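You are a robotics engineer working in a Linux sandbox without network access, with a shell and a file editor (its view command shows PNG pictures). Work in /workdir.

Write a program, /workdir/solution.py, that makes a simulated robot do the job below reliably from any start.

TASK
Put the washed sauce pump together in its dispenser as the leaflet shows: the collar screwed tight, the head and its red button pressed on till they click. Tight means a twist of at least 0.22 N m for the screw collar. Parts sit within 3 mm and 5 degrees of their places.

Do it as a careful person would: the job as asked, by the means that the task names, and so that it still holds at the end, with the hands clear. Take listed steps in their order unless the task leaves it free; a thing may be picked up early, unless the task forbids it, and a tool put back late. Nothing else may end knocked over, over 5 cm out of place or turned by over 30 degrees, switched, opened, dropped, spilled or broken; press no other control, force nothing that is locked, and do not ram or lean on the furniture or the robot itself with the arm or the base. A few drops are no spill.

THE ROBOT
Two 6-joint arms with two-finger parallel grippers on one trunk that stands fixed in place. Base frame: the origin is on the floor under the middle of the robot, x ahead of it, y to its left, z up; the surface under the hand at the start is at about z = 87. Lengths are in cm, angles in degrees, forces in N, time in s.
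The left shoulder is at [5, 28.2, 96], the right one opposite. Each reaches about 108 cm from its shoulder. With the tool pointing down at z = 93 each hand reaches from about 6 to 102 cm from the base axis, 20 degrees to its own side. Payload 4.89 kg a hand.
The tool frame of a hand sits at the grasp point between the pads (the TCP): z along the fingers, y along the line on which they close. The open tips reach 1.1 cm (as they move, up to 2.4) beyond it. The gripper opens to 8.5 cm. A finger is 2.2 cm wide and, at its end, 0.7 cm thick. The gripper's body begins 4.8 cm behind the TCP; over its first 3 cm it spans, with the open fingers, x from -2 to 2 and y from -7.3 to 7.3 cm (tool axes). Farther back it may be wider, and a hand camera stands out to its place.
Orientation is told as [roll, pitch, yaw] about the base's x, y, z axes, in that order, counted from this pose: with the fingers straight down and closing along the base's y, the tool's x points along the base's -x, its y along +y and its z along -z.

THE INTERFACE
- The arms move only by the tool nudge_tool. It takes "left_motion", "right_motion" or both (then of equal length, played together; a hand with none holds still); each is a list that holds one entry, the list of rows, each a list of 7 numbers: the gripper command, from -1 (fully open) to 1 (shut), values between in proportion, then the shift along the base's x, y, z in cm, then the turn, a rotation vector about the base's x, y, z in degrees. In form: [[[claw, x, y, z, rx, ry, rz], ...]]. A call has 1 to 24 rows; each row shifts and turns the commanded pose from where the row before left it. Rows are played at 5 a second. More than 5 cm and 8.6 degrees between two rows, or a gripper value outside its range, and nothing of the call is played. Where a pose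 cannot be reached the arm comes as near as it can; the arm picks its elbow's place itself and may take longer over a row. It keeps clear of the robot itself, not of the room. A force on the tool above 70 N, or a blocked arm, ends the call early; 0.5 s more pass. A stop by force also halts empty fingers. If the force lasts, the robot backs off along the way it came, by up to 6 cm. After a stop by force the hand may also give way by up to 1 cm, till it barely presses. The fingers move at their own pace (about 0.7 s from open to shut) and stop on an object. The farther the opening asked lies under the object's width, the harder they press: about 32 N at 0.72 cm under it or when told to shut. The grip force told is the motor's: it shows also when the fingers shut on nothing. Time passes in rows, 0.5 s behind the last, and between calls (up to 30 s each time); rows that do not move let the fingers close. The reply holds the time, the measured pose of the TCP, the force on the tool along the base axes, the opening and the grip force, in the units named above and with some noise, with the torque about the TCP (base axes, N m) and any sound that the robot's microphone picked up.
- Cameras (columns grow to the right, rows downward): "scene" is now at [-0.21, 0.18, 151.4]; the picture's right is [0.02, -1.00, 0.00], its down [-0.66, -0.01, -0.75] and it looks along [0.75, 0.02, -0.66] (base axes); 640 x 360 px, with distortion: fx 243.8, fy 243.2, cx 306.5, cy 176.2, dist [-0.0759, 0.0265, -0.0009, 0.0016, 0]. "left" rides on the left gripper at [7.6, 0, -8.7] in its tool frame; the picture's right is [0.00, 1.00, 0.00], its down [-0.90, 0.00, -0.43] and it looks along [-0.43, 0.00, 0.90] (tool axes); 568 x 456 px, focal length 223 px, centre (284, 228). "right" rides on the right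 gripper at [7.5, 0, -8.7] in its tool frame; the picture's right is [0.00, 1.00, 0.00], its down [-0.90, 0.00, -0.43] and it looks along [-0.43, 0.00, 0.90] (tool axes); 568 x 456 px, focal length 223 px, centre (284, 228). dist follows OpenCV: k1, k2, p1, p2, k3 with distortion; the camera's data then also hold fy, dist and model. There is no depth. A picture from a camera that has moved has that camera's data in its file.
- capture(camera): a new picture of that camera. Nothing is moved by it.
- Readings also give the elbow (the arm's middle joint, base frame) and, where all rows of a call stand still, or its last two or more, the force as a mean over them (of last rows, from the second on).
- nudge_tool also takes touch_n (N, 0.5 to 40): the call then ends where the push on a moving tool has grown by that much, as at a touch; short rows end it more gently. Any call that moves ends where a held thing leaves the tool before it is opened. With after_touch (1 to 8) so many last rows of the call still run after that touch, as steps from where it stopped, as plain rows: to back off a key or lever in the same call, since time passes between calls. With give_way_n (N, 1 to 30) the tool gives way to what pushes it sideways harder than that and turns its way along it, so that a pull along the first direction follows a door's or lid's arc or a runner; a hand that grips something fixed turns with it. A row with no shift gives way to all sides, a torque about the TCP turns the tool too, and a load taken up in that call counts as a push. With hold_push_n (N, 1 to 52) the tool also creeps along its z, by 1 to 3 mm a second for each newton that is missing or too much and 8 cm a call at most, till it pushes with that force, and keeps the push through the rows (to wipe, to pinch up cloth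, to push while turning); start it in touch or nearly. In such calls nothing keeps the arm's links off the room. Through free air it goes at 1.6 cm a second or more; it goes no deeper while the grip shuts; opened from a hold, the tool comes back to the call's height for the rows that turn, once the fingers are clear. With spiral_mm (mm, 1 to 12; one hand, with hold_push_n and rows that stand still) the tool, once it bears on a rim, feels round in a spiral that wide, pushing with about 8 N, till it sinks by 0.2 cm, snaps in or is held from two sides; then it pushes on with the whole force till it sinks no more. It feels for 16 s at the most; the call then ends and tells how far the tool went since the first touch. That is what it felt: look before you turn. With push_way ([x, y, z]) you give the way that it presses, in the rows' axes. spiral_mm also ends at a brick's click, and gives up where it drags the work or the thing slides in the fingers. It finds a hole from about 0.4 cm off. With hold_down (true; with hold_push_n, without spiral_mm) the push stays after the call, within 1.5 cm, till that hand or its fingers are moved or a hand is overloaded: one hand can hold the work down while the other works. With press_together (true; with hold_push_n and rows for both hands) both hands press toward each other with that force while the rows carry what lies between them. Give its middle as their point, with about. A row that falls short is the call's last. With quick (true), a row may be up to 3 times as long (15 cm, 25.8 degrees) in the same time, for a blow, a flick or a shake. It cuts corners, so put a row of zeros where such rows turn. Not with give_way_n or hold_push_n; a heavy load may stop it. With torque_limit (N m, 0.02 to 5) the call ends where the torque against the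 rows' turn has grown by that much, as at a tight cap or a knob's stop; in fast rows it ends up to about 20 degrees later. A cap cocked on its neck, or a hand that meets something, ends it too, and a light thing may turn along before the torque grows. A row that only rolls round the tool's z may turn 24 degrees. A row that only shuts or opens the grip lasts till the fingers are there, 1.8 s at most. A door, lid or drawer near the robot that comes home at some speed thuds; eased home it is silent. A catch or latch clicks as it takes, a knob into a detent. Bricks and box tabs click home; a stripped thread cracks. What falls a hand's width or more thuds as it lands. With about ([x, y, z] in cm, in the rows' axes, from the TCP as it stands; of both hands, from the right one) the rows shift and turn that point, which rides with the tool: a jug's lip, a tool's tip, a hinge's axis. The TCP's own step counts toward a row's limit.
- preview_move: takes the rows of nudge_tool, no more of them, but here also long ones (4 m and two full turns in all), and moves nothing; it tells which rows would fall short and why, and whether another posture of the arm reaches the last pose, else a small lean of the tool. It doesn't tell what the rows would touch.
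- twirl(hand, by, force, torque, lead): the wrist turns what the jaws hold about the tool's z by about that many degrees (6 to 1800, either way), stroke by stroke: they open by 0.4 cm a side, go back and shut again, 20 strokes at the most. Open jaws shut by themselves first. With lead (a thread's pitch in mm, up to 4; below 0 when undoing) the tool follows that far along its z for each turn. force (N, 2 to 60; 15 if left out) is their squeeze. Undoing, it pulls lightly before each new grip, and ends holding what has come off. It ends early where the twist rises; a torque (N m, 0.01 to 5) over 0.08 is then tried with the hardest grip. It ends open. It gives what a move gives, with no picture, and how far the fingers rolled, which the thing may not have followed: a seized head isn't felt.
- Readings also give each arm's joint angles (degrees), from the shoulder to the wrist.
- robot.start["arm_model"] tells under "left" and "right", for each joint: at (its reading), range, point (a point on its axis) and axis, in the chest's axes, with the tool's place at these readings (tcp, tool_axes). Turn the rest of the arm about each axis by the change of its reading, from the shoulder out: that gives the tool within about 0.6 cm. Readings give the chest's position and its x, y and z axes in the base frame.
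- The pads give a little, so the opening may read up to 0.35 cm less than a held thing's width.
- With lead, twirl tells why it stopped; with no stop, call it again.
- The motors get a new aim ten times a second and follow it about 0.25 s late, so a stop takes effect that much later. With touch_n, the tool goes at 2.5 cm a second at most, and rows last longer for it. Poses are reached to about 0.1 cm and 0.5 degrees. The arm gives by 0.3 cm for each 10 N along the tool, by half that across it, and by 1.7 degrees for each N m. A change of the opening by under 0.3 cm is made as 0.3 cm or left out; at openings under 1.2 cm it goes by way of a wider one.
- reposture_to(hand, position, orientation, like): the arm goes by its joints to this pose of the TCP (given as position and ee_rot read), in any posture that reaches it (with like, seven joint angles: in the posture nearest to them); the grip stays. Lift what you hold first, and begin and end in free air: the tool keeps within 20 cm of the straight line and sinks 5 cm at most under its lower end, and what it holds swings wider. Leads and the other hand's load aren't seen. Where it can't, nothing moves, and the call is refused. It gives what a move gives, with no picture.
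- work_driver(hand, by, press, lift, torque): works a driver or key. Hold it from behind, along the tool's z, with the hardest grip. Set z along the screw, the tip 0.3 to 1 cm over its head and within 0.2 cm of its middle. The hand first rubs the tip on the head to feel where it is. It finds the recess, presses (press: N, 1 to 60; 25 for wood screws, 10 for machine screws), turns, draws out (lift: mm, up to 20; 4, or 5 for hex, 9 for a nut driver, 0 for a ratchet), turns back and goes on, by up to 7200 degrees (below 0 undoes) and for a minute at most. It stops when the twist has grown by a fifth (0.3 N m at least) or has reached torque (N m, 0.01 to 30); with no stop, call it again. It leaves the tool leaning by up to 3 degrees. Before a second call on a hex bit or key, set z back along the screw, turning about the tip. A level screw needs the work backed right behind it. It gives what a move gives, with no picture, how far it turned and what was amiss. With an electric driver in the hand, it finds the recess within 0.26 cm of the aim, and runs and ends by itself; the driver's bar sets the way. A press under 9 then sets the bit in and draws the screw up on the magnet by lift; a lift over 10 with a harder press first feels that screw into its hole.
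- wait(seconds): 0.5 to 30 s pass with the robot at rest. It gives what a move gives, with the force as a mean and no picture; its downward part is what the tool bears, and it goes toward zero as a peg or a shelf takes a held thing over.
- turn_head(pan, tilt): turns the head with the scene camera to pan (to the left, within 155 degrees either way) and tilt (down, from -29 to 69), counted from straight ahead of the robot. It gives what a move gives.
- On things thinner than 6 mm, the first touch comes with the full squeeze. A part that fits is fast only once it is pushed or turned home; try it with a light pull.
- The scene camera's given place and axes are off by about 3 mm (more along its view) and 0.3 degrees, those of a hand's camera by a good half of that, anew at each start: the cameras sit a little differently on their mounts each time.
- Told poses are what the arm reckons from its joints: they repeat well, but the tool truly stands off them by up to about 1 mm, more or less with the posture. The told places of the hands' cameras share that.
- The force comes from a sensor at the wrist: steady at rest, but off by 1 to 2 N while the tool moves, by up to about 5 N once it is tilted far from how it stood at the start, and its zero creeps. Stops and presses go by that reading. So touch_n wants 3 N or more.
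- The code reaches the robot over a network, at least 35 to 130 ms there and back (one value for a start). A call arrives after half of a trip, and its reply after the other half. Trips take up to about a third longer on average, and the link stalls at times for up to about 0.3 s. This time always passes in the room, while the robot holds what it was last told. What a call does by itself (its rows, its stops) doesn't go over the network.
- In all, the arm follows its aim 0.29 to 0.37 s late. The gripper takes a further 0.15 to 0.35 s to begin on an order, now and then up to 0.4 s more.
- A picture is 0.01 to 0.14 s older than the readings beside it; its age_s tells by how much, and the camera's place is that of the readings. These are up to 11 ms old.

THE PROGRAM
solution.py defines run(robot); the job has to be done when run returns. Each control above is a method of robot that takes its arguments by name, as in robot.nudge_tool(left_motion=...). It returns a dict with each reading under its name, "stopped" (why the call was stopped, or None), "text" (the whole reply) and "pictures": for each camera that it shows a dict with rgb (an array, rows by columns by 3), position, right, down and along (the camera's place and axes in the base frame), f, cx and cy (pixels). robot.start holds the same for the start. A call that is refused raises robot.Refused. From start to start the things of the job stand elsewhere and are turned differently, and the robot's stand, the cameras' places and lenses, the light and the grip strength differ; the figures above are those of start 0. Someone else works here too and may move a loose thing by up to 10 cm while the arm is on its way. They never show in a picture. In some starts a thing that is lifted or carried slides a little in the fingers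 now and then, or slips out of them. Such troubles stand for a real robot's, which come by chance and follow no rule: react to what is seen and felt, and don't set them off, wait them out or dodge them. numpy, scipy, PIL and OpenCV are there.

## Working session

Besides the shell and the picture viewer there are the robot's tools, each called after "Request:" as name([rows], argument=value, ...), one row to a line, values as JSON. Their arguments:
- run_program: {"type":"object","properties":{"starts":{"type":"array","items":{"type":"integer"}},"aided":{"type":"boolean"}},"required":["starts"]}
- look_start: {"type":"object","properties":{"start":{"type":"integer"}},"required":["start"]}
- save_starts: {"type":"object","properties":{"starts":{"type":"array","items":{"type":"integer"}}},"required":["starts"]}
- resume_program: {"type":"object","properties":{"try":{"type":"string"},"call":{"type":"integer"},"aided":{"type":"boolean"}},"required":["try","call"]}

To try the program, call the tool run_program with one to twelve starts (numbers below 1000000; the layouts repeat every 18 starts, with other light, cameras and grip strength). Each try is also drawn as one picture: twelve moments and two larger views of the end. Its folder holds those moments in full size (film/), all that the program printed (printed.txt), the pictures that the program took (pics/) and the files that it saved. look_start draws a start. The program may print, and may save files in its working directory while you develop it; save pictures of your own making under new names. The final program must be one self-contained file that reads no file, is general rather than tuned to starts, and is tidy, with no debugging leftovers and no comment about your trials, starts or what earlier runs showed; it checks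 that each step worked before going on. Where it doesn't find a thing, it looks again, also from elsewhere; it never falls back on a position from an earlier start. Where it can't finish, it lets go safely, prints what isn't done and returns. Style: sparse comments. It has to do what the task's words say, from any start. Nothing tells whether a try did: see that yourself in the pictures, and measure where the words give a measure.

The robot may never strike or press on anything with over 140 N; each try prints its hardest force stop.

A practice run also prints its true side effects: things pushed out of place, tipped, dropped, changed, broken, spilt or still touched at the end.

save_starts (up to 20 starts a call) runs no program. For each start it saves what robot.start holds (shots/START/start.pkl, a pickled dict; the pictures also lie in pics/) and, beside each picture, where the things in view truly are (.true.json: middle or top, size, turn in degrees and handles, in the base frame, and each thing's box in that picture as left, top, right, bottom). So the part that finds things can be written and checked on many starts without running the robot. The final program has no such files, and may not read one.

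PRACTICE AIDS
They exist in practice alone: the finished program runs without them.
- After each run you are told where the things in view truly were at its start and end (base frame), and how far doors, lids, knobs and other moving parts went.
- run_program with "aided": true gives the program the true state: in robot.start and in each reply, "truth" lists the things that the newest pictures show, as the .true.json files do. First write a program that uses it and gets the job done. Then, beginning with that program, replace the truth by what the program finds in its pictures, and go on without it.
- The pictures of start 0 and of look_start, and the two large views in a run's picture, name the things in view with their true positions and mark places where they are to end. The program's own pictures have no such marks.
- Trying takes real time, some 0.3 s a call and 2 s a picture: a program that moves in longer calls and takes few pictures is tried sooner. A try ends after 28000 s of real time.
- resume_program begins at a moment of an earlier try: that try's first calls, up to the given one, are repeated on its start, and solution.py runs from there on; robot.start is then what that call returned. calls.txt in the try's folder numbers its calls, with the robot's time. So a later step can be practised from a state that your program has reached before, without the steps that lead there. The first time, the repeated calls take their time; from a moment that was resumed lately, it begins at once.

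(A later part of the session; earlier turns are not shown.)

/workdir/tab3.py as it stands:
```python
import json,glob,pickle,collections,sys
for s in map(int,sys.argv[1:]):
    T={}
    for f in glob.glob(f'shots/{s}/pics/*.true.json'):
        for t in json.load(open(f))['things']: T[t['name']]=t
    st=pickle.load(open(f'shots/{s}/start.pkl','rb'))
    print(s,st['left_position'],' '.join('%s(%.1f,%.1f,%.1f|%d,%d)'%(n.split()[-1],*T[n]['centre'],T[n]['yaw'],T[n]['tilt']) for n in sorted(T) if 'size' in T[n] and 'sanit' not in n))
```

View /workdir/v/a.png

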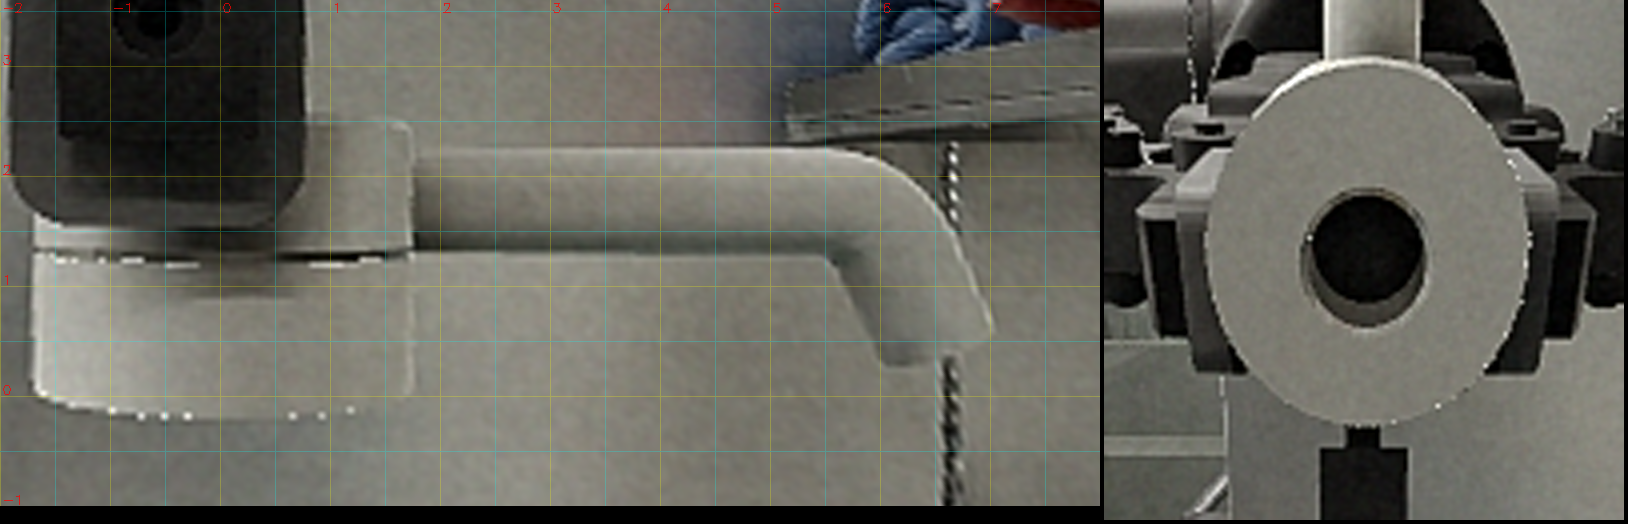

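```bash
cd /workdir; python3 -c "
import json,glob,numpy as np
for s in range(18):
    T={}
    for f in glob.glob(f'shots/{s}/pics/*.true.json'):
        for t in json.load(open(f))['things']: T[t['name']]=t
    d=np.array(T['sauce dispenser']['centre'])
    if s==0: print([(n,T[n].get('size')) for n in T])
    o=[]
    for n in T:
        if any(k in n for k in('leaflet','spray','scourer','washing','cloth')) and 'trigger' not in n:
            c=np.array(T[n]['centre'])-d*[1,1,0]; o.append('%s(%.1f,%.1f,%.1f|%s,%s)'%(n.split()[-1],*c,T[n].get('yaw'),T[n].get('tilt')))
    print(s,d[:2],' '.join(sorted(o)))
"; python3 tab3.py 0 1 2 3 4 5 6 7 8 9 10 11 12 13 14 15 16 17 | sed 's/board([^)]*)//; s/cloth([^)]*)//; s/scourer([^)]*)//; s/gasket([^)]*)//; s/plunger([^)]*)//; s/leaflet([^)]*)//; s/\[[^]]*\]//'
```

```text
[('neck gasket', [4.4, 4.4, 0.8]), ('pump barrel', [4.4, 4.4, 9.8]), ('valve ball', [1.6, 1.6, 1.6]), ('return spring', [2.1, 2.1, 4.5]), ('pump plunger', [2.1, 2.1, 9.4]), ('guide bush', [3.2, 3.2, 1.8]), ('portion ring', [2.5, 2.5, 1.2]), ('screw collar', [5.5, 5.5, 4.5]), ('pump head', [8.7, 3.4, 3.1]), ('push button', [3.0, 3.0, 1.4]), ('sanitiser spray trigger', None), ('sauce dispenser', [11.6, 11.6, 11.2]), ('dish cloth', None), ('sanitiser spray', [11.1, 5.8, 27.0]), ('sauce pump parts board', [58.0, 24.0, 3.2])]
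0 [66.   4.5] cloth(5.0,-54.0,87.1|None,None) spray(24.0,-35.0,100.5|-30.0,0)
1 [56.  -0.5] cloth(5.0,-54.0,87.1|None,None) spray(24.0,-35.0,100.5|-30.0,0)
2 [ 56.  -10.5] cloth(30.6,40.3,120.9|None,None) leaflet(30.4,11.4,100.3|-94.0,0)
3 [56.  -0.5] cloth(30.6,40.3,120.9|None,None) leaflet(31.2,8.7,100.3|-92.0,0) spray(24.0,-35.0,100.5|-30.0,0)
4 [56.  -0.5] cloth(5.0,-54.0,87.1|None,None) spray(24.0,-35.0,100.5|-30.0,0)
5 [ 71.  -10.5] 
6 [66.   4.5] 
7 [ 56.  -10.5] cloth(5.0,-54.0,87.1|None,None) spray(24.0,-35.0,100.5|-30.0,0)
8 [56.  -0.5] cloth(5.0,-54.0,87.1|None,None) spray(24.0,-35.0,100.5|-30.0,0)
9 [56.   4.5] cloth(30.6,40.3,120.9|None,None) leaflet(28.5,10.2,100.3|-87.0,0)
10 [ 66.  -10.5] cloth(5.0,-54.0,87.1|None,None) spray(24.0,-35.0,100.5|-30.0,0)
11 [61.  -0.5] cloth(5.0,-54.0,87.1|None,None) scourer(29.0,-17.0,89.1|None,None) spray(24.0,-35.0,100.5|-30.0,0)
12 [56.   4.5] cloth(30.6,40.3,120.9|None,None) leaflet(28.7,10.7,100.3|-84.0,0)
13 [66.   9.5] cloth(5.0,-54.0,87.1|None,None) spray(24.0,-35.0,100.5|-30.0,0)
14 [56.  -0.5] cloth(30.6,40.3,120.9|None,None) cloth(5.0,-54.0,87.1|None,None) spray(24.0,-35.0,100.5|-30.0,0)
15 [56.  -0.5] cloth(30.6,40.3,120.9|None,None) leaflet(29.3,9.1,100.3|-89.0,0) spray(24.0,-35.0,100.5|-30.0,0)
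16 [66.  -5.5] 
17 [61.  -0.5] leaflet(28.5,9.1,100.3|-87.0,0)
0  bush(83.4,4.6,87.9|83,0)  ring(71.1,-29.7,87.6|-162,0) barrel(75.9,5.9,92.7|170,0) head(82.2,-15.4,88.8|86,29)  button(57.3,15.7,88.5|-125,0) spring(83.3,18.2,88.0|93,90) dispenser(66.0,4.5,93.4|-90,0)  collar(64.9,-12.1,90.1|171,0) ball(55.6,25.8,87.8|91,0)
1  bush(70.4,-9.9,88.7|-169,0)  ring(74.5,-27.1,87.6|-102,0) barrel(65.0,15.5,92.7|-90,0) head(65.0,-23.7,89.7|-90,0)  button(46.3,1.6,88.2|103,25) spring(73.4,22.9,88.0|90,90) dispenser(56.0,-0.5,93.4|-90,0)  collar(56.5,-19.3,90.1|-90,0) plug(81.0,-55.5,88.8|-180,0) ball(50.3,14.0,88.6|-154,0)
2  bush(68.5,-13.3,88.7|129,0)  ring(72.4,-37.0,87.6|149,0) barrel(65.0,5.5,92.7|-90,0) head(65.0,-33.7,89.7|-90,0)  button(71.5,0.3,88.3|-21,28) spring(51.8,14.0,90.0|-130,0) dispenser(56.0,-10.5,93.4|-90,0)   collar(58.1,-27.6,90.1|-13,0) ball(69.7,15.5,88.6|-134,0)
3  bush(73.4,-17.5,87.9|66,0)  ring(68.4,-33.7,87.6|-86,0) barrel(64.1,12.4,92.7|-35,0) head(57.8,-22.4,89.3|89,0)  button(50.5,9.5,88.5|-90,0) spring(61.2,23.6,90.0|113,0) dispenser(56.0,-0.5,93.4|-90,0)   collar(56.6,-12.0,90.1|116,0) ball(48.4,28.1,88.6|116,0)
4  bush(67.5,0.9,88.7|-171,0)  ring(61.8,-33.5,87.6|-119,0) barrel(65.0,15.5,92.7|-90,0) head(52.5,-20.7,89.3|-40,0)  button(46.4,-4.6,88.3|179,26) spring(69.1,23.7,90.0|105,0) dispenser(56.0,-0.5,93.4|-90,0)  collar(70.0,-8.8,90.1|13,0) ball(61.8,23.4,88.6|90,0)
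5  bush(89.9,-7.6,87.9|-78,180)  ring(66.4,-34.9,88.4|-177,0) barrel(77.7,2.9,92.7|-99,0) head(80.0,-33.7,89.7|-90,0)  button(62.6,-0.9,88.5|-119,0) spring(59.7,5.8,88.0|-90,90) dispenser(71.0,-10.5,93.4|-90,0) collar(68.4,-28.6,90.1|82,0) ball(63.3,14.5,88.6|-42,0)
6  bush(82.1,-10.6,88.3|98,52)  ring(57.7,-25.2,88.1|108,29) barrel(75.0,20.5,92.7|-90,0) head(57.9,-14.0,89.3|165,0)  button(60.5,14.5,88.5|-90,0) spring(69.2,29.2,90.0|93,0) dispenser(66.0,4.5,93.4|-90,0)  collar(77.0,9.3,90.1|-97,0) ball(81.9,23.6,87.8|-90,0)
7  bush(69.5,-5.1,88.7|-18,0)  ring(71.5,-36.5,88.2|13,36) barrel(63.2,2.8,92.7|105,0) head(49.4,-22.7,89.3|103,0)  button(46.5,-5.2,88.3|62,28) spring(48.9,2.5,90.0|-112,0) dispenser(56.0,-10.5,93.4|-90,0)  collar(74.8,-29.2,89.3|-168,0) ball(57.4,16.6,88.6|-31,0)
8  bush(70.5,-20.2,88.7|75,0)  ring(67.9,-33.6,87.6|-86,0) barrel(65.8,8.4,92.7|-79,0) head(53.3,-18.0,89.3|-22,0)  button(46.2,-2.1,88.2|156,23) spring(68.7,13.6,90.0|174,0) dispenser(56.0,-0.5,93.4|-90,0)  collar(70.4,-9.8,90.1|86,0) ball(69.3,21.1,88.6|14,0)
9  bush(69.8,2.0,88.7|-91,0)  ring(62.5,-29.2,87.6|-136,0) barrel(65.0,20.5,92.7|-90,0) head(47.9,-10.9,89.3|84,0)  button(48.9,17.1,88.5|158,0) spring(69.7,17.8,90.0|6,0) dispenser(56.0,4.5,93.4|-90,0)   collar(58.2,-16.1,90.1|-161,0) ball(61.0,29.7,88.6|-9,0)
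10  bush(76.7,-2.9,88.7|59,0)  ring(66.5,-36.7,88.4|-90,0) barrel(75.0,5.5,92.7|-90,0) head(79.3,-34.5,89.3|-35,0)  button(60.5,-0.5,88.5|-90,0) spring(61.7,7.6,90.0|170,0) dispenser(66.0,-10.5,93.4|-90,0) collar(77.8,-11.1,90.1|-129,0) ball(68.2,11.6,88.6|104,0)
11  bush(79.6,-17.1,87.9|10,0)  ring(70.6,-34.0,87.6|-32,0) barrel(68.3,12.5,92.7|-32,0) head(74.9,-23.2,89.2|-4,6)  button(54.1,8.4,88.5|14,0) spring(55.8,17.9,90.0|-143,0) dispenser(61.0,-0.5,93.4|-90,0)  collar(61.5,-19.3,90.1|-90,0) ball(59.7,30.7,87.8|-53,0)
12  bush(67.7,-4.5,88.7|23,0)  ring(63.3,-29.7,87.6|45,0) barrel(65.0,20.5,92.7|-90,0) head(47.1,-10.1,89.3|126,0)  button(66.7,14.0,88.5|-132,0) spring(62.3,29.5,90.0|-164,0) dispenser(56.0,4.5,93.4|-90,0)   collar(72.0,-12.1,89.9|-173,15) ball(69.5,26.0,88.6|-163,0)
13  bush(80.0,-1.6,88.7|-99,0)  ring(74.6,-28.4,87.6|-16,0) barrel(75.0,25.5,92.7|-90,0) head(83.4,-12.6,88.5|75,0)  button(60.5,19.5,88.5|-90,0) spring(79.3,36.1,90.0|-47,0) dispenser(66.0,9.5,93.4|-90,0)  collar(66.8,-1.5,90.1|-20,0) ball(84.7,28.3,87.8|62,142)
14  bush(73.9,-7.2,87.9|-15,0)  ring(62.2,-34.2,87.6|139,0) barrel(65.9,3.1,92.7|83,0) head(75.3,-24.5,88.8|9,7)  button(53.8,9.1,88.5|44,0) spring(61.4,21.6,90.0|-147,0) dispenser(56.0,-0.5,93.4|-90,0)  collar(57.4,-17.7,90.1|-173,0) ball(47.4,19.8,88.6|163,0)
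15  bush(54.6,-9.7,88.7|-100,3)  ring(67.8,-33.1,87.6|-77,0) barrel(65.0,15.5,92.7|-90,0) head(66.6,-23.8,89.3|23,0)  button(48.4,9.8,88.5|-107,0) spring(43.7,16.0,88.0|90,90) dispenser(56.0,-0.5,93.4|-90,0)   collar(56.5,-19.3,90.1|-90,0) ball(69.7,24.4,88.6|146,0)
16  bush(79.8,0.4,88.7|33,0)  ring(76.2,-37.3,87.6|14,0) barrel(75.0,10.5,92.7|-90,0) head(76.7,-27.9,89.3|28,0)  button(57.6,5.2,88.5|165,0) spring(60.6,15.4,90.0|13,0) dispenser(66.0,-5.5,93.4|-90,0)  collar(66.9,-20.9,90.1|44,0) ball(71.1,20.5,88.6|142,0)
17  bush(61.5,-11.5,88.8|-90,0)  ring(70.3,-29.3,88.4|-48,0) barrel(69.9,12.0,92.7|-123,0) head(52.9,-15.8,89.3|-87,0)  button(58.2,9.6,88.5|-174,0) spring(52.5,26.7,90.0|-121,0) dispenser(61.0,-0.5,93.4|-90,0)   collar(71.9,-2.4,90.1|-100,0) ball(68.9,20.1,88.6|99,0)
```

```bash
mkdir -p /workdir/src && cd /workdir/src && cat > a_geometry.py <<'EOF'
"""Puts the sauce pump together in its dispenser. Lengths are in cm, angles in degrees, forces in N."""
import itertools
from dataclasses import dataclass

import cv2
import numpy as np
from scipy import ndimage
from scipy.spatial.transform import Rotation

X, Y, Z = np.eye(3)
DOWN = np.diag([-1.0, 1.0, -1.0])


class Trouble(Exception):
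    """A step did not work out."""


# ---------------------------------------------------------------- geometry

def norm(v):
    return np.sqrt(np.sum(np.square(v), axis=-1))


def unit(v):
    return np.asarray(v) / np.maximum(norm(v), 1e-9)[..., None]


def dot(a, b):
    return np.sum(a * b, axis=-1)


def turn(axis, angle):
    return cv2.Rodrigues(np.asarray(axis, float) * np.radians(angle))[0]


def turn_vector(matrix):
    return Rotation.from_matrix(matrix).as_rotvec(degrees=True)


def angle_between(a, b):
    return np.degrees(np.arccos(np.clip(dot(a, b), -1, 1)))


def swing(a, b):
    """The shortest turn that takes direction a to b."""
    axis = np.cross(a, b)
    if norm(axis) < 1e-6:
        axis = np.cross(a, X if abs(a[0]) < 0.9 else Y)
    return turn(unit(axis), angle_between(a, b))


def heading(angle):
    return np.array([np.cos(np.radians(angle)), np.sin(np.radians(angle)), 0.0])


def bearing(v):
    return np.degrees(np.arctan2(v[1], v[0]))


def wrap(angle):
    return (angle + 180) % 360 - 180


class Pose:
    def __init__(self, p=(0, 0, 0), R=np.eye(3)):
        self.p, self.R = np.array(p, float), R
        self.x, self.y, self.z = R.T

    def __matmul__(self, other):
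        if isinstance(other, Pose):
            return Pose(self.p + self.R @ other.p, self.R @ other.R)
        return np.asarray(other) @ self.R.T + self.p

    def inverse(self):
        return Pose(-self.p @ self.R, self.R.T)

    def local(self, points):
        return (points - self.p) @ self.R

    def shifted(self, by):
        return Pose(self.p + by, self.R)

    def turned(self, R, about):
        return Pose(about + R @ (self.p - about), R @ self.R)

    @property
    def tilt(self):
        return angle_between(self.z, Z)


def lookup(image, x, y):
    """Bilinear samples of an image; beyond its border, the border's values."""
    count = x.size
    maps = np.zeros((2, -(-max(count, 1) // 256) * 256), np.float32)
    maps[0, :count], maps[1, :count] = x.ravel(), y.ravel()
    values = cv2.remap(image, maps[0].reshape(-1, 256), maps[1].reshape(-1, 256), cv2.INTER_LINEAR,
                       borderMode=cv2.BORDER_REPLICATE)
    return values.reshape(-1, *image.shape[2:])[:count].reshape(x.shape + image.shape[2:])


class Lathe:
    """A solid of revolution about z, from its outline of (radius, height) corners, counter-clockwise.

    Its edge samples are rows of: point, normals of the two faces that meet there, and the tangent of a
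    crease (zero on a smooth surface)."""
    CELL, MARGIN = 0.05, 5.0

    def __init__(self, outline, colour=None):
        self.colour = colour
        corners = np.array(outline, float)
        sides = np.roll(corners, -1, 0) - corners
        normals = unit(sides[:, ::-1] * [1, -1])
        real = corners[:, 0] + np.roll(corners[:, 0], -1) > 0
        self.low = corners[:, 1].min() - self.MARGIN
        r, z = np.meshgrid(np.arange(0, corners[:, 0].max() + self.MARGIN, self.CELL),
                           np.arange(self.low, corners[:, 1].max() + self.MARGIN, self.CELL))
        grid = np.dstack([r + 1e-6, z + 1e-6])
        distance, inside, samples = np.full(r.shape, np.inf), np.zeros(r.shape, bool), []
        for i in np.flatnonzero(real):
            corner, side, normal, before = corners[i], sides[i], normals[i], normals[i - 1]
            offset = grid - corner
            share = np.clip(offset @ side / (side @ side), 0, 1)
            distance = np.minimum(distance, norm(offset - share[..., None] * side))
            if side[1]:
                share = offset[..., 1] / side[1]
                inside ^= (share >= 0) & (share < 1) & (offset[..., 0] < share * side[0])
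            if corner[0] > 0:
                count = int(np.clip(24 * corner[0], 20, 72))
                samples.append(self.circle(corner, before, normal, count, 0, normal @ before < 0.9))
            if abs(normal[0]) > 0.2:
                count = int(np.ceil(norm(side) / 0.3))
                samples += [self.circle(corner + side * (k + 0.5) / count, normal, normal, 40, 4.5, False)
                            for k in range(count)]
        self.field = np.where(inside, -distance, distance).astype(np.float32)
        self.samples = np.concatenate(samples)

    @staticmethod
    def circle(corner, first, second, count, spread, crease):
        def spun(rz, angles):
            return np.stack([rz[0] * np.cos(angles), rz[0] * np.sin(angles), np.full(count, rz[1])], -1)
        angles, spread = np.arange(count) * 2 * np.pi / count, np.radians(spread)
        return np.stack([spun(corner, angles), spun(first, angles - spread), spun(second, angles + spread),
                         spun((float(crease), 0), angles + np.pi / 2)], 1)

    def distance(self, points):
        return lookup(self.field, np.hypot(points[..., 0], points[..., 1]) / self.CELL,
                      (points[..., 2] - self.low) / self.CELL)


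class Block:
    """A box between two corners, with edge samples round its top."""

    def __init__(self, low, high, colour=None):
        self.colour = colour
        self.middle, self.half = np.add(low, high) / 2, np.subtract(high, low) / 2
        self.samples = np.array([
            [self.middle + (out + Z + along * share) * self.half, Z, out, along]
            for out, along in ((X, Y), (-X, Y), (Y, X), (-Y, X))
            for share in np.linspace(-0.96, 0.96, int(2 * along @ self.half))])

    def distance(self, points):
        over = np.abs(points - self.middle) - self.half
        return norm(np.maximum(over, 0)) + np.minimum(over.max(-1), 0)


class Shape:
    """Solids, each at its pose in the shape's frame."""

    def __init__(self, *pieces):
        self.pieces = [piece if isinstance(piece, tuple) else (piece, Pose()) for piece in pieces]
        self.samples = np.concatenate([solid.samples @ pose.R.T + np.outer([1, 0, 0, 0], pose.p)
                                       for solid, pose in self.pieces])
        self.colours = np.concatenate([[solid.colour or ''] * len(solid.samples) for solid, _ in self.pieces])
        points = self.samples[:, 0]
        self.height = points[:, 2].max()
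        self.middle = (points.min(0) + points.max(0)) / 2
        self.radius = norm(points - self.middle).max()
        self.skin = points[np.unique(np.round(points / 0.7), axis=0, return_index=True)[1]]

    def distance(self, points):
        return np.min([solid.distance(pose.local(points)) for solid, pose in self.pieces], 0)

    def joined(self, other, at):
        return Shape(*self.pieces, *[(solid, at @ pose) for solid, pose in other.pieces])


@dataclass
class Thing:
    shape: Shape
    pose: Pose

    @property
    def middle(self):
        return self.pose @ self.shape.middle

    def distance(self, points):
        return self.shape.distance(self.pose.local(points))


def clearance(things, points, radii=0.0):
    """How far each of some balls stays off the things and the counter."""
    gaps = points[..., 2] - COUNTER
    for thing in things:
        near = norm(points - thing.middle) - radii < thing.shape.radius + 3
        if near.any():
            gaps[near] = np.minimum(gaps[near], thing.distance(points[near]))
    return gaps - radii
EOF
cat > b_parts.py <<'EOF'


# ---------------------------------------------------------------- the things of the job

COUNTER = 87.0
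BOARD_TOP = COUNTER + 0.8


def tube(inner, outer, low, high, colour=None):
    return Lathe([(inner, low), (outer, low), (outer, high), (inner, high)], colour)


def rod(start, end, radius, colour):
    way = np.subtract(end, start)
    return tube(0, radius, 0, norm(way), colour), Pose(start, swing(Z, unit(way)))


def arc(radius, height, middle, first, last, count):
    angles = np.radians(np.linspace(first, last, count))
    return list(zip(np.round(radius * np.cos(angles), 6), middle + height * np.sin(angles)))


DISPENSER = Shape(Lathe([(0, 0), (5.8, 0), (5.8, 0.6), (5.4, 0.8), (5.4, 9.0), (2.25, 9.6), (2.25, 11.2), (1.75, 11.2),
                         (1.75, 0.5), (0, 0.5)]))
SHAPES = {
    'gasket': Shape(Lathe([(1.45, 0), (1.65, 0), (1.65, 0.4), (2.2, 0.4), (2.2, 0.8), (1.45, 0.8)], 'green')),
    'barrel': Shape(Lathe([(0, 0), (1.2, 0), (1.4, 0.3), (1.4, 8.4), (2.2, 8.4), (2.2, 8.8), (1.65, 8.8), (1.65, 9.8),
                           (1.2, 9.8), (1.1, 9.6), (1.1, 0.5), (0, 0.5)], 'white')),
    'ball': Shape(Lathe(arc(0.8, 0.8, 0.8, -90, 90, 13), 'steel')),
    'spring': Shape(tube(0, 1.05, 0, 4.5, 'steel')),
    'plunger': Shape(tube(0, 1.05, 0, 1.3, 'blue'), tube(0, 0.6, 1.3, 9.4)),
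    'bush': Shape(Lathe([(0.7, 0), (1.0, 0), (1.0, 0.8), (1.6, 0.8), (1.6, 1.8), (0.7, 1.8)], 'orange')),
    'collar': Shape(Lathe([(2.35, 0), (2.75, 0), (2.75, 4.5), (0.78, 4.5), (0.78, 4.1), (2.35, 4.1)], 'black')),
    'ring': Shape(tube(0.7, 1.25, 0, 1.2, 'yellow')),
    'head': Shape(Lathe([(0.65, 0), (1.7, 0), (1.7, 2.45), (0.55, 2.45), (0.55, 3.1), (0, 3.1), (0, 1.25), (0.65, 1.25)], 'white'),
                  rod((1.5, 0, 1.78), (5.9, 0, 1.78), 0.48, 'white'), rod((5.9, 0, 1.8), (6.5, 0, 0.45), 0.5, 'white')),
    'button': Shape(Lathe([(0.55, 0), (1.5, 0), *arc(1.5, 0.5, 0.9, 0, 90, 6), (0, 0.7), (0.55, 0.7)], 'red')),
}
EOF
cat > d_motion.py <<'EOF'


# ---------------------------------------------------------------- moving

OPEN = 8.5


def tip_reach(width):
    """How far the finger tips stand beyond the TCP."""
    return np.sqrt(5.75 ** 2 - (width / 2 - 0.55) ** 2) - 3.3


def gripper_balls(width):
    """Rows of x, y, z, radius in the tool's frame that cover the gripper."""
    half, tip = width / 2, tip_reach(width)
    pivot, knuckle = np.array([half + 2.55, tip - 5.1]), np.array([5.55 + 0.08 * width, -6.35 - 0.28 * width])
    finger = [(x, half + out, tip - back, 0) for x in (-1.1, 0, 1.1)
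              for back, thick in ((0, 0.7), (0.7, 1.25), (1.6, 1.3), (2.6, 1.3), (3.6, 1.3)) for out in (0, thick)]
    for x in (-1, 1):
        finger += [(0.6 * x, half + 1.6, tip - 4.1, 0.8), (1.1 * x, *pivot, 0.95),
                   (1.3 * x, *(pivot + (1.3, -7.7)) / 2, 0.8)]
        finger += [(0.6 * x, *(pivot + share * (knuckle - pivot)), 0.9) for share in (0.35, 0.7, 1)]
    body = [(0, 0, -10.3, 3.8), (0, 0, -14, 4.3), (0, 0, -18, 4.3), (0, 0, -24.2, 6), (7.7, 0, -9.2, 1.9), (5.5, 0, -11.5, 1.7)]
    return np.concatenate([finger, np.multiply(finger, [1, -1, 1, 1]), body])


class Hand:
    UPPER_ARM, FOREARM, OFFSET, WRIST, TOOL = 42.5, 39.2, 13.3, 10.0, 24.2

    def __init__(self, robot, side):
        self.robot, self.side = robot, side
        self.sign = 1 if side == 'left' else -1
        self.base = np.add(robot.start['chest position'], robot.start['arm_model'][side]['point'][0])
        self.mount = Pose()
        self.opening = OPEN
        self.load = None
        self.read(robot.start)

    def read(self, reply):
        def reading(name):
            return np.array(reply[f'{self.side}_{name}'], float)
        self.pose = Pose(reading('position'), Rotation.from_euler('xyz', reading('ee_rot'), degrees=True).as_matrix() @ DOWN)
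        self.force, self.torque = reading('contact_force'), reading('torque')
        self.width, self.squeeze = float(reading('gripper_width')), float(reading('gripper_force'))
        self.reply = reply
        return reply['stopped']

    def wrist(self, position, axis):
        """For a TCP and tool axis: the arm's forward way, the tool's x at zero roll and the forearm's end."""
        centre = position - self.TOOL * axis
        way = centre - self.base
        forward = heading(bearing(way) + self.sign * np.degrees(np.arcsin(min(1, self.OFFSET / norm(way[:2])))))
        across = np.cross(Z, forward)
        link = unit(np.cross(axis, across))
        return forward, -link, centre - self.WRIST * link + self.sign * self.OFFSET * across

    def roll(self, pose):
        zero = self.wrist(pose.p, pose.z)[1]
        return np.degrees(np.arctan2(np.cross(pose.x, zero) @ pose.z, pose.x @ zero))

    def rolled(self, position, axis, roll):
        x = turn(axis, -roll) @ self.wrist(position, axis)[1]
        return Pose(position, np.array([x, np.cross(axis, x), axis]).T)

    def slack(self, pose):
        """How far inside the arm's reach a pose is; below zero, it is not to be had."""
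        forward, _, end = self.wrist(pose.p, pose.z)
        span = norm(end - self.base)
        return min(80.0 - span, span - 22, (170 - abs(self.roll(pose))) / 2, 100 * (0.88 - abs(pose.z @ np.cross(Z, forward))))

    def balls(self, pose, width):
        """Balls that cover the gripper, the wrist and the forearm, in the base frame."""
        forward, _, end = self.wrist(pose.p, pose.z)
        span, way = min(norm(end - self.base), 81), unit(end - self.base)
        along = (span ** 2 + self.UPPER_ARM ** 2 - self.FOREARM ** 2) / (2 * span)
        elbow = self.base + along * way + np.sqrt(max(self.UPPER_ARM ** 2 - along ** 2, 0)) * np.cross(way, np.cross(Z, forward))
        inward = -self.sign * np.cross(Z, forward)
        arm = [end + inward * self.OFFSET, end + inward * 6] + [end + share * (elbow - end) for share in (0, 0.2, 0.4, 0.6)]
        gripper = gripper_balls(width)
        return np.concatenate([pose @ gripper[:, :3], arm]), np.concatenate([gripper[:, 3], [5.5] * len(arm)])

    def gaps(self, poses, things, width=None, load=None):
        """The least room that the arm, and a load given in the tool's frame, have at each pose."""
        balls = [self.balls(pose, self.opening if width is None else width) for pose in poses]
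        room = clearance(things, np.array([points for points, _ in balls]), balls[0][1]).min(1)
        if load:
            skin = load.pose @ load.shape.skin
            room = np.minimum(room, clearance(things, np.array([pose @ skin for pose in poses])).min(1))
        return room

    def between(self, start, end, step=3.5, swivel=7.0):
        """Poses from start to end; the wrist rolls the way round that its joint allows."""
        first, last = self.roll(start), self.roll(end)
        axis, lean = unit(np.cross(start.z, end.z)), angle_between(start.z, end.z)
        count = int(max(1, np.ceil(norm(end.p - start.p) / step), np.ceil(np.hypot(lean, last - first) / swivel)))
        while True:
            poses = [self.rolled(start.p + s * (end.p - start.p), turn(axis, s * lean) @ start.z, first + s * (last - first))
                     for s in np.arange(1, count + 1) / count]
            if max(norm(turn_vector(b.R @ a.R.T)) for a, b in zip([start] + poses, poses)) < 8.3 or count > 100:
                return poses
            count += 1 + count // 4

    def route(self, goal, things):
        """A clear way to the goal: straight, or over the things between."""
        start = self.pose
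        ends = self.gaps([start, goal], things, load=self.load)
        options = [[]]
        for rise, draw in itertools.product((0, 3, 6, 10, 15, 21), (0, 6, 12, 20)):
            height = max(start.p[2], goal.p[2]) + rise
            over = [Pose([*pose.p[:2], height], pose.R) for pose in (start, goal)]
            near = [pose.shifted(-draw * unit((pose.p - self.base) * [1, 1, 0])) for pose in over]
            options += [over] if draw == 0 else [near, [over[0], near[1]], [near[0], over[1]]]

        def length(vias):
            return norm(np.diff([pose.p for pose in (start, *vias, goal)], axis=0)).sum()
        for vias in sorted(options, key=length):
            if any(self.slack(via) < 0 for via in vias):
                continue
            stops = [start, *vias, goal]
            legs = [(a, b) for a, b in zip(stops, stops[1:]) if norm(b.p - a.p) > 0.01 or b is goal]
            poses = [pose for a, b in legs for pose in self.between(a, b, 1.2, 5)]
            needed = np.min([ends[i] - 0.1 + 0.25 * norm(np.array([pose.p for pose in poses]) - end.p)
                             for i, end in enumerate((start, goal))], 0)
            if (np.all(self.gaps(poses, things, load=self.load) >= np.minimum(needed, 2.0))
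                    and min(self.slack(pose) for pose in poses) > min(-0.5, self.slack(start) - 0.1)):
                return [pose for a, b in legs for pose in self.between(a, b) + [b]]
        return None

    def play(self, rows, **options):
        """Plays rows of shift and turn, and tells why they were stopped, if they were."""
        claw = float(np.clip(1 - 2 * self.opening / OPEN, -1, 1))
        rows = [[claw, *map(float, row)] for row in rows]
        for first in range(0, len(rows), 24):
            if self.read(self.robot.nudge_tool(**{f'{self.side}_motion': [rows[first:first + 24]]}, **options)):
                break
        return self.reply['stopped']

    def follow(self, poses, rest=0, **options):
        rows = [[*(b.p - a.p), *turn_vector(b.R @ a.R.T)] for a, b in zip([self.pose] + poses, poses)]
        return self.play(rows + [[0] * 6] * rest, **options)

    def grip(self, opening):
        self.opening = opening
        return self.play([[0] * 6] * 3)
EOF
```

```text
(no output)
```

```bash
cd /workdir; df -h . | tail -1; ls runs/013_start17/pics | head -5; cat > src/x_truth.py <<'EOF'


import pickle
NAMES = {'neck gasket': 'gasket', 'pump barrel': 'barrel', 'valve ball': 'ball', 'return spring': 'spring', 'pump plunger': 'plunger',
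         'guide bush': 'bush', 'screw collar': 'collar', 'portion ring': 'ring', 'pump head': 'head', 'push button': 'button',
         'sauce dispenser': 'dispenser'}
TRUTH = {}


def note_truth(reply):
    for t in reply.get('truth', []):
        TRUTH[NAMES.get(t['name'], t['name'])] = t


def true_thing(name, t=None):
    t = t or TRUTH[name]
    shape = DISPENSER if name == 'dispenser' else SHAPES[name]
    R = turn(Z, t['yaw']) @ turn(X, t['tilt'])
    return Thing(shape, Pose(np.array(t['centre']) - R @ shape.middle, R))
EOF
cat > src/x_collect.py <<'EOF'


def run(robot):
    note_truth(robot.start)
    hands = [Hand(robot, 'left'), Hand(robot, 'right')]
    shots = []

    def shot(hand, tag):
        r = robot.capture(camera=hand.side)
        note_truth(r)
        pic = dict(r['pictures'][hand.side])
        pic['png'] = cv2.imencode('.png', pic.pop('rgb'))[1]
        shots.append(dict(tag=tag, side=hand.side, pic=pic, p=hand.pose.p, R=hand.pose.R, width=hand.width, truth=dict(TRUTH),
                          seen=[NAMES.get(t['name'], t['name']) for t in r['truth']], time=hand.reply['time_s']))

    def world():
        d = TRUTH['dispenser']['centre']
        things = [true_thing(n) for n in NAMES.values() if n in TRUTH]
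        things.append(Thing(Shape(Block((18, -42, 0), (40, -20, 28))), Pose([d[0], d[1], COUNTER])))
        things.append(Thing(Shape(Block((0, -24, -10), (32, 24, 0))), Pose([d[0] + 18.6, d[1] + 10, COUNTER], turn(Y, -54))))
        things.append(Thing(Shape(Block((-9, -29, 0), (15, 29, 3.2))), Pose([d[0], d[1], COUNTER])))
        return things

    def go(hand, p, roll, pull=True):
        things = world()
        pose = hand.rolled(np.array(p, float), -Z, roll)
        for _ in range(40):
            if hand.slack(pose) < 0.5:
                pose = hand.rolled(pose.p - unit((pose.p - hand.base) * [1, 1, 0]), -Z, roll)
            elif hand.gaps([pose], things)[0] < 1.2:
                pose = pose.shifted(Z)
            else:
                break
        way = hand.route(pose, things)
        if way is None:
            print('no route', p, roll)
            return False
        stop = hand.follow(way, rest=1)
        err = hand.pose.p - pose.p
        if stop or norm(err) > 0.25 or 'reach' in hand.reply['text']:
            print('odd', stop, err, hand.slack(pose), hand.reply['text'][-300:])
        return True

    def park(hand):
        go(hand, [38, hand.sign * 48, 120], 0)

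    if 'dispenser' not in TRUTH:
        note_truth(robot.capture(camera='scene'))
    d = np.array(TRUTH['dispenser']['centre'])
    park(hands[1])
    for hand in hands:
        for k, (dy, z) in enumerate(((27, 112), (10, 112), (0, 107))):
            for roll in (-120, 0, 120)[::1 if k % 2 == 0 else -1]:
                if go(hand, [d[0] + (3 if dy else 0), d[1] + hand.sign * dy, z], roll):
                    shot(hand, 'survey' if dy else 'dispenser')
        park(hand)
    last = None
    for name in ('gasket', 'barrel', 'ball', 'spring', 'button', 'bush', 'plunger', 'collar', 'head', 'ring'):
        thing = true_thing(name)
        c = thing.pose @ np.array([0, 0, thing.shape.height / 2])
        top = (thing.pose @ thing.shape.skin)[:, 2].max()
        hand = hands[0] if c[1] > 0 else hands[1]
        if last and last is not hand:
            park(last)
        last = hand
        for roll, rise in ((-100, 9), (0, 9), (100, 9), (50, 4.5)):
            if go(hand, [c[0], c[1], top + rise], roll):
                shot(hand, name)
    park(last)
    pickle.dump(shots, open('shots.pkl', 'wb'))
    print(len(shots), 'shots')
EOF
cat > build.sh <<'EOF'
#!/bin/bash
cd /workdir/src; cat "$@" > ../solution.py; python3 -m py_compile ../solution.py
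EOF
chmod +x build.sh; ./build.sh a_geometry.py b_parts.py d_motion.py x_truth.py x_collect.py
python3 - <<'EOF'
import sys,time,pickle; sys.path.insert(0,'/workdir')
t=time.time()
from solution import *
print(time.time()-t)
class R: pass
for s in (6,7,2):
  r=R(); r.start=pickle.load(open(f'/workdir/shots/{s}/start.pkl','rb'))
  for side in('left','right'):
    h=Hand(r,side); print(h.roll(h.pose), r.start[side+'_joint angles'], h.slack(h.pose), h.wrist(h.pose.p,h.pose.z)[2], r.start['arm_model'][side]['point'][4], r.start[side+'_elbow'])
    p,rad=h.balls(h.pose,8.5); print(p[-1], len(p))
    t=time.time(); w=h.route(h.rolled(np.array([70,0,100.]),-Z,120),[Thing(DISPENSER,Pose([60,0,87.8]))]); print(len(w),time.time()-t)
EOF
```

```text
/dev/vda        252G  1.8G   80G   3% /
000_left.json
000_left.png
000_right.json
000_right.png
000_scene.json
0.6414761543273926
6.323491415885256 [6.3, -3.5, 0.0, 91.3, 87.7, 90.0, 6.2] 22.790227671833193 [ 42.38073439  37.91526807 139.96      ] [42.27, 37.32, 43.96] [3.43, 41.6, 138.41]
[ 19.02661405  40.54454856 139.03137348] 96
24 0.051041364669799805
-6.561203237857957 [6.5, -2.7, 0.0, 83.3, 80.7, 90.0, 6.5] 18.91945165405471 [ 42.39080983 -37.80553361 144.87517468] [42.34, -37.16, 48.88] [3.91, -41.48, 138.5]
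[ 19.34179426 -40.45659695 141.01445659] 96
20 0.019850969314575195
24.403511488377994 [24.4, 2.0, 0.0, 84.9, 86.8, 90.0, 24.3] 19.65603839997032 [ 42.9568033   25.15963696 140.65      ] [42.7, 24.61, 44.64] [7.01, 40.8, 138.51]
[ 21.58778412  34.89964174 139.35087488] 96
22 0.046448469161987305
15.794544048790543 [-15.9, -9.9, 0.0, 95.8, 85.9, 90.0, -15.9] 25.185060950601006 [ 36.5752248  -50.64595646 140.68316883] [36.75, -50.04, 44.68] [-0.8, -39.29, 137.9]
[ 14.00150812 -44.2605504  138.9966622 ] 96
25 0.03134512901306152
16.516319672962517 [16.4, 7.0, 0.0, 81.4, 88.4, 90.1, 16.4] 18.017071385622344 [ 48.54364291  29.37187068 139.25492491] [48.35, 28.78, 43.26] [10.8, 39.9, 138.2]
[ 26.00273083  36.05576715 138.60437857] 96
23 0.04427218437194824
3.2976398623624217 [-3.5, -10.5, 0.0, 84.7, 74.2, 90.0, -3.4] 19.55621272541555 [ 35.88928062 -43.73274859 148.49253876] [35.92, -43.11, 52.5] [-1.69, -40.77, 137.78]
[ 13.30272475 -42.43134747 142.06258937] 96
23 0.02438497543334961
```

Request:
run_program(starts=[5,6], aided=true)

```text
start 5: the program ran to its end; ended at 273 s after 125 calls; force stops 0; side effects: none; picture: runs/014_start5/film.png
truly, at the start (base frame, cm): neck gasket middle [71.5, 5.5, 88.7], turned -90.0 degrees; pump barrel middle [77.7, 2.9, 92.7], turned -99.0 degrees; valve ball middle [63.3, 14.5, 88.6], turned -42.0 degrees; return spring middle [59.7, 5.8, 88.0], turned -90.0 degrees; pump plunger middle [80.0, -24.5, 92.5], turned -90.0 degrees; guide bush middle [89.9, -7.6, 87.9], turned -78.0 degrees; portion ring middle [66.4, -34.9, 88.4], turned -177.0 degrees; screw collar middle [68.4, -28.6, 90.1], turned 82.0 degrees; pump head middle [80.0, -33.7, 89.7], turned -90.0 degrees; push button middle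 [62.6, -0.9, 88.5], turned -119.0 degrees; sauce dispenser middle [71.0, -10.5, 93.4], turned -90.0 degrees
truly, at the end (base frame, cm): neck gasket middle [71.5, 5.5, 88.7], turned -90.0 degrees; pump barrel middle [77.7, 2.9, 92.7], turned -99.0 degrees; valve ball middle [63.3, 14.5, 88.6], turned -42.0 degrees; return spring middle [59.7, 5.8, 88.0], turned -90.0 degrees; pump plunger middle [80.0, -24.5, 92.5], turned -90.0 degrees; guide bush middle [89.9, -7.6, 87.9], turned -78.0 degrees; portion ring middle [66.4, -34.9, 88.4], turned -177.0 degrees; screw collar middle [68.4, -28.6, 90.1], turned 82.0 degrees; pump head middle [80.0, -33.7, 89.7], turned -90.0 degrees; push button middle [62.6, -0.9, 88.5], turned -119.0 degrees
truly, parts that move: detergent pump head slides from 0 (shut) to 18 (open) mm: -0 at the start, -0 to -0 on the way, -0 at the end
58 shots

start 6: the program ran to its end; ended at 289 s after 128 calls; force stops 0; side effects: none; picture: runs/014_start6/film.png
truly, at the start (base frame, cm): neck gasket middle [66.5, 20.5, 88.7], turned -90.0 degrees; pump barrel middle [75.0, 20.5, 92.7], turned -90.0 degrees; valve ball middle [81.9, 23.6, 87.8], turned -90.0 degrees; return spring middle [69.2, 29.2, 90.0], turned 93.0 degrees; pump plunger middle [75.0, -9.5, 92.5], turned -90.0 degrees; guide bush middle [82.1, -10.6, 88.3], turned 98.0 degrees; portion ring middle [57.7, -25.2, 88.1], turned 108.0 degrees; screw collar middle [77.0, 9.3, 90.1], turned -97.0 degrees; pump head middle [57.9, -14.0, 89.3], turned 165.0 degrees; push button middle [60.5, 14.5, 88.5], turned -90.0 degrees; sauce dispenser middle [66.0, 4.5, 93.4], turned -90.0 degrees; sauce pump parts board middle [69.0, 4.5, 88.6],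 turned -90.0 degrees
truly, at the end (base frame, cm): neck gasket middle [66.5, 20.5, 88.7], turned -90.0 degrees; pump barrel middle [75.0, 20.5, 92.7], turned -90.0 degrees; valve ball middle [81.9, 23.6, 87.8], turned -90.0 degrees; return spring middle [69.2, 29.2, 90.0], turned 93.0 degrees; pump plunger middle [75.0, -9.5, 92.5], turned -90.0 degrees; guide bush middle [82.1, -10.6, 88.3], turned 98.0 degrees; portion ring middle [57.7, -25.2, 88.1], turned 108.0 degrees; screw collar middle [77.0, 9.3, 90.1], turned -97.0 degrees; pump head middle [57.9, -14.0, 89.3], turned 165.0 degrees; push button middle [60.5, 14.5, 88.5], turned -90.0 degrees
truly, parts that move: sanitiser spray trigger turns from 0 (shut) to 20 (open) degrees: -0 at the start, -0 to -0 on the way, -0 at the end; detergent pump head slides from 0 (shut) to 18 (open) mm: -0 at the start, -0 to -0 on the way, -0 at the end
no route [np.float64(82.1), np.float64(-10.6), np.float64(99.11060620358022)] -100
57 shots
```

```bash
ls /workdir/runs
```

```text
002_start1
003_start2
005_start1
006_start1
007_start9
008_start2
009_start9
010_start9
011_start9
012_start9
013_start17
014_start5
014_start6
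```

```bash
cd /workdir; cat > ds.py <<'EOF'
import pickle,cv2,numpy as np,glob
def load(s):
    f=sorted(glob.glob(f'/workdir/runs/*_start{s}/shots.pkl'))[-1]
    S=pickle.load(open(f,'rb'))
    for x in S: x['pic']['rgb']=cv2.imdecode(x['pic']['png'],1)
    return S
def grid(ims,cols,sc=1,labels=None):
    ims=[cv2.resize(np.ascontiguousarray(i),None,fx=sc,fy=sc,interpolation=cv2.INTER_CUBIC if sc>1 else cv2.INTER_AREA) for i in ims]
    h=max(i.shape[0] for i in ims); w=max(i.shape[1] for i in ims)
    ims=[cv2.copyMakeBorder(i,0,h-i.shape[0]+2,0,w-i.shape[1]+2,0) for i in ims]
    if labels:
        for i,l in zip(ims,labels): cv2.putText(i,str(l),(3,13),0,.42,(255,255,0),1)
    while len(ims)%cols: ims.append(np.zeros_like(ims[0]))
    return np.vstack([np.hstack(ims[i:i+cols]) for i in range(0,len(ims),cols)])
def out(im,f='/workdir/v/a.png'): cv2.imwrite(f,im[:,:,::-1])
EOF
python3 -c "
from ds import *
S=load(5)
out(grid([x['pic']['rgb'][::-1,::-1] for x in S[:9]],3,1))
"
```

```text
(no output)
```

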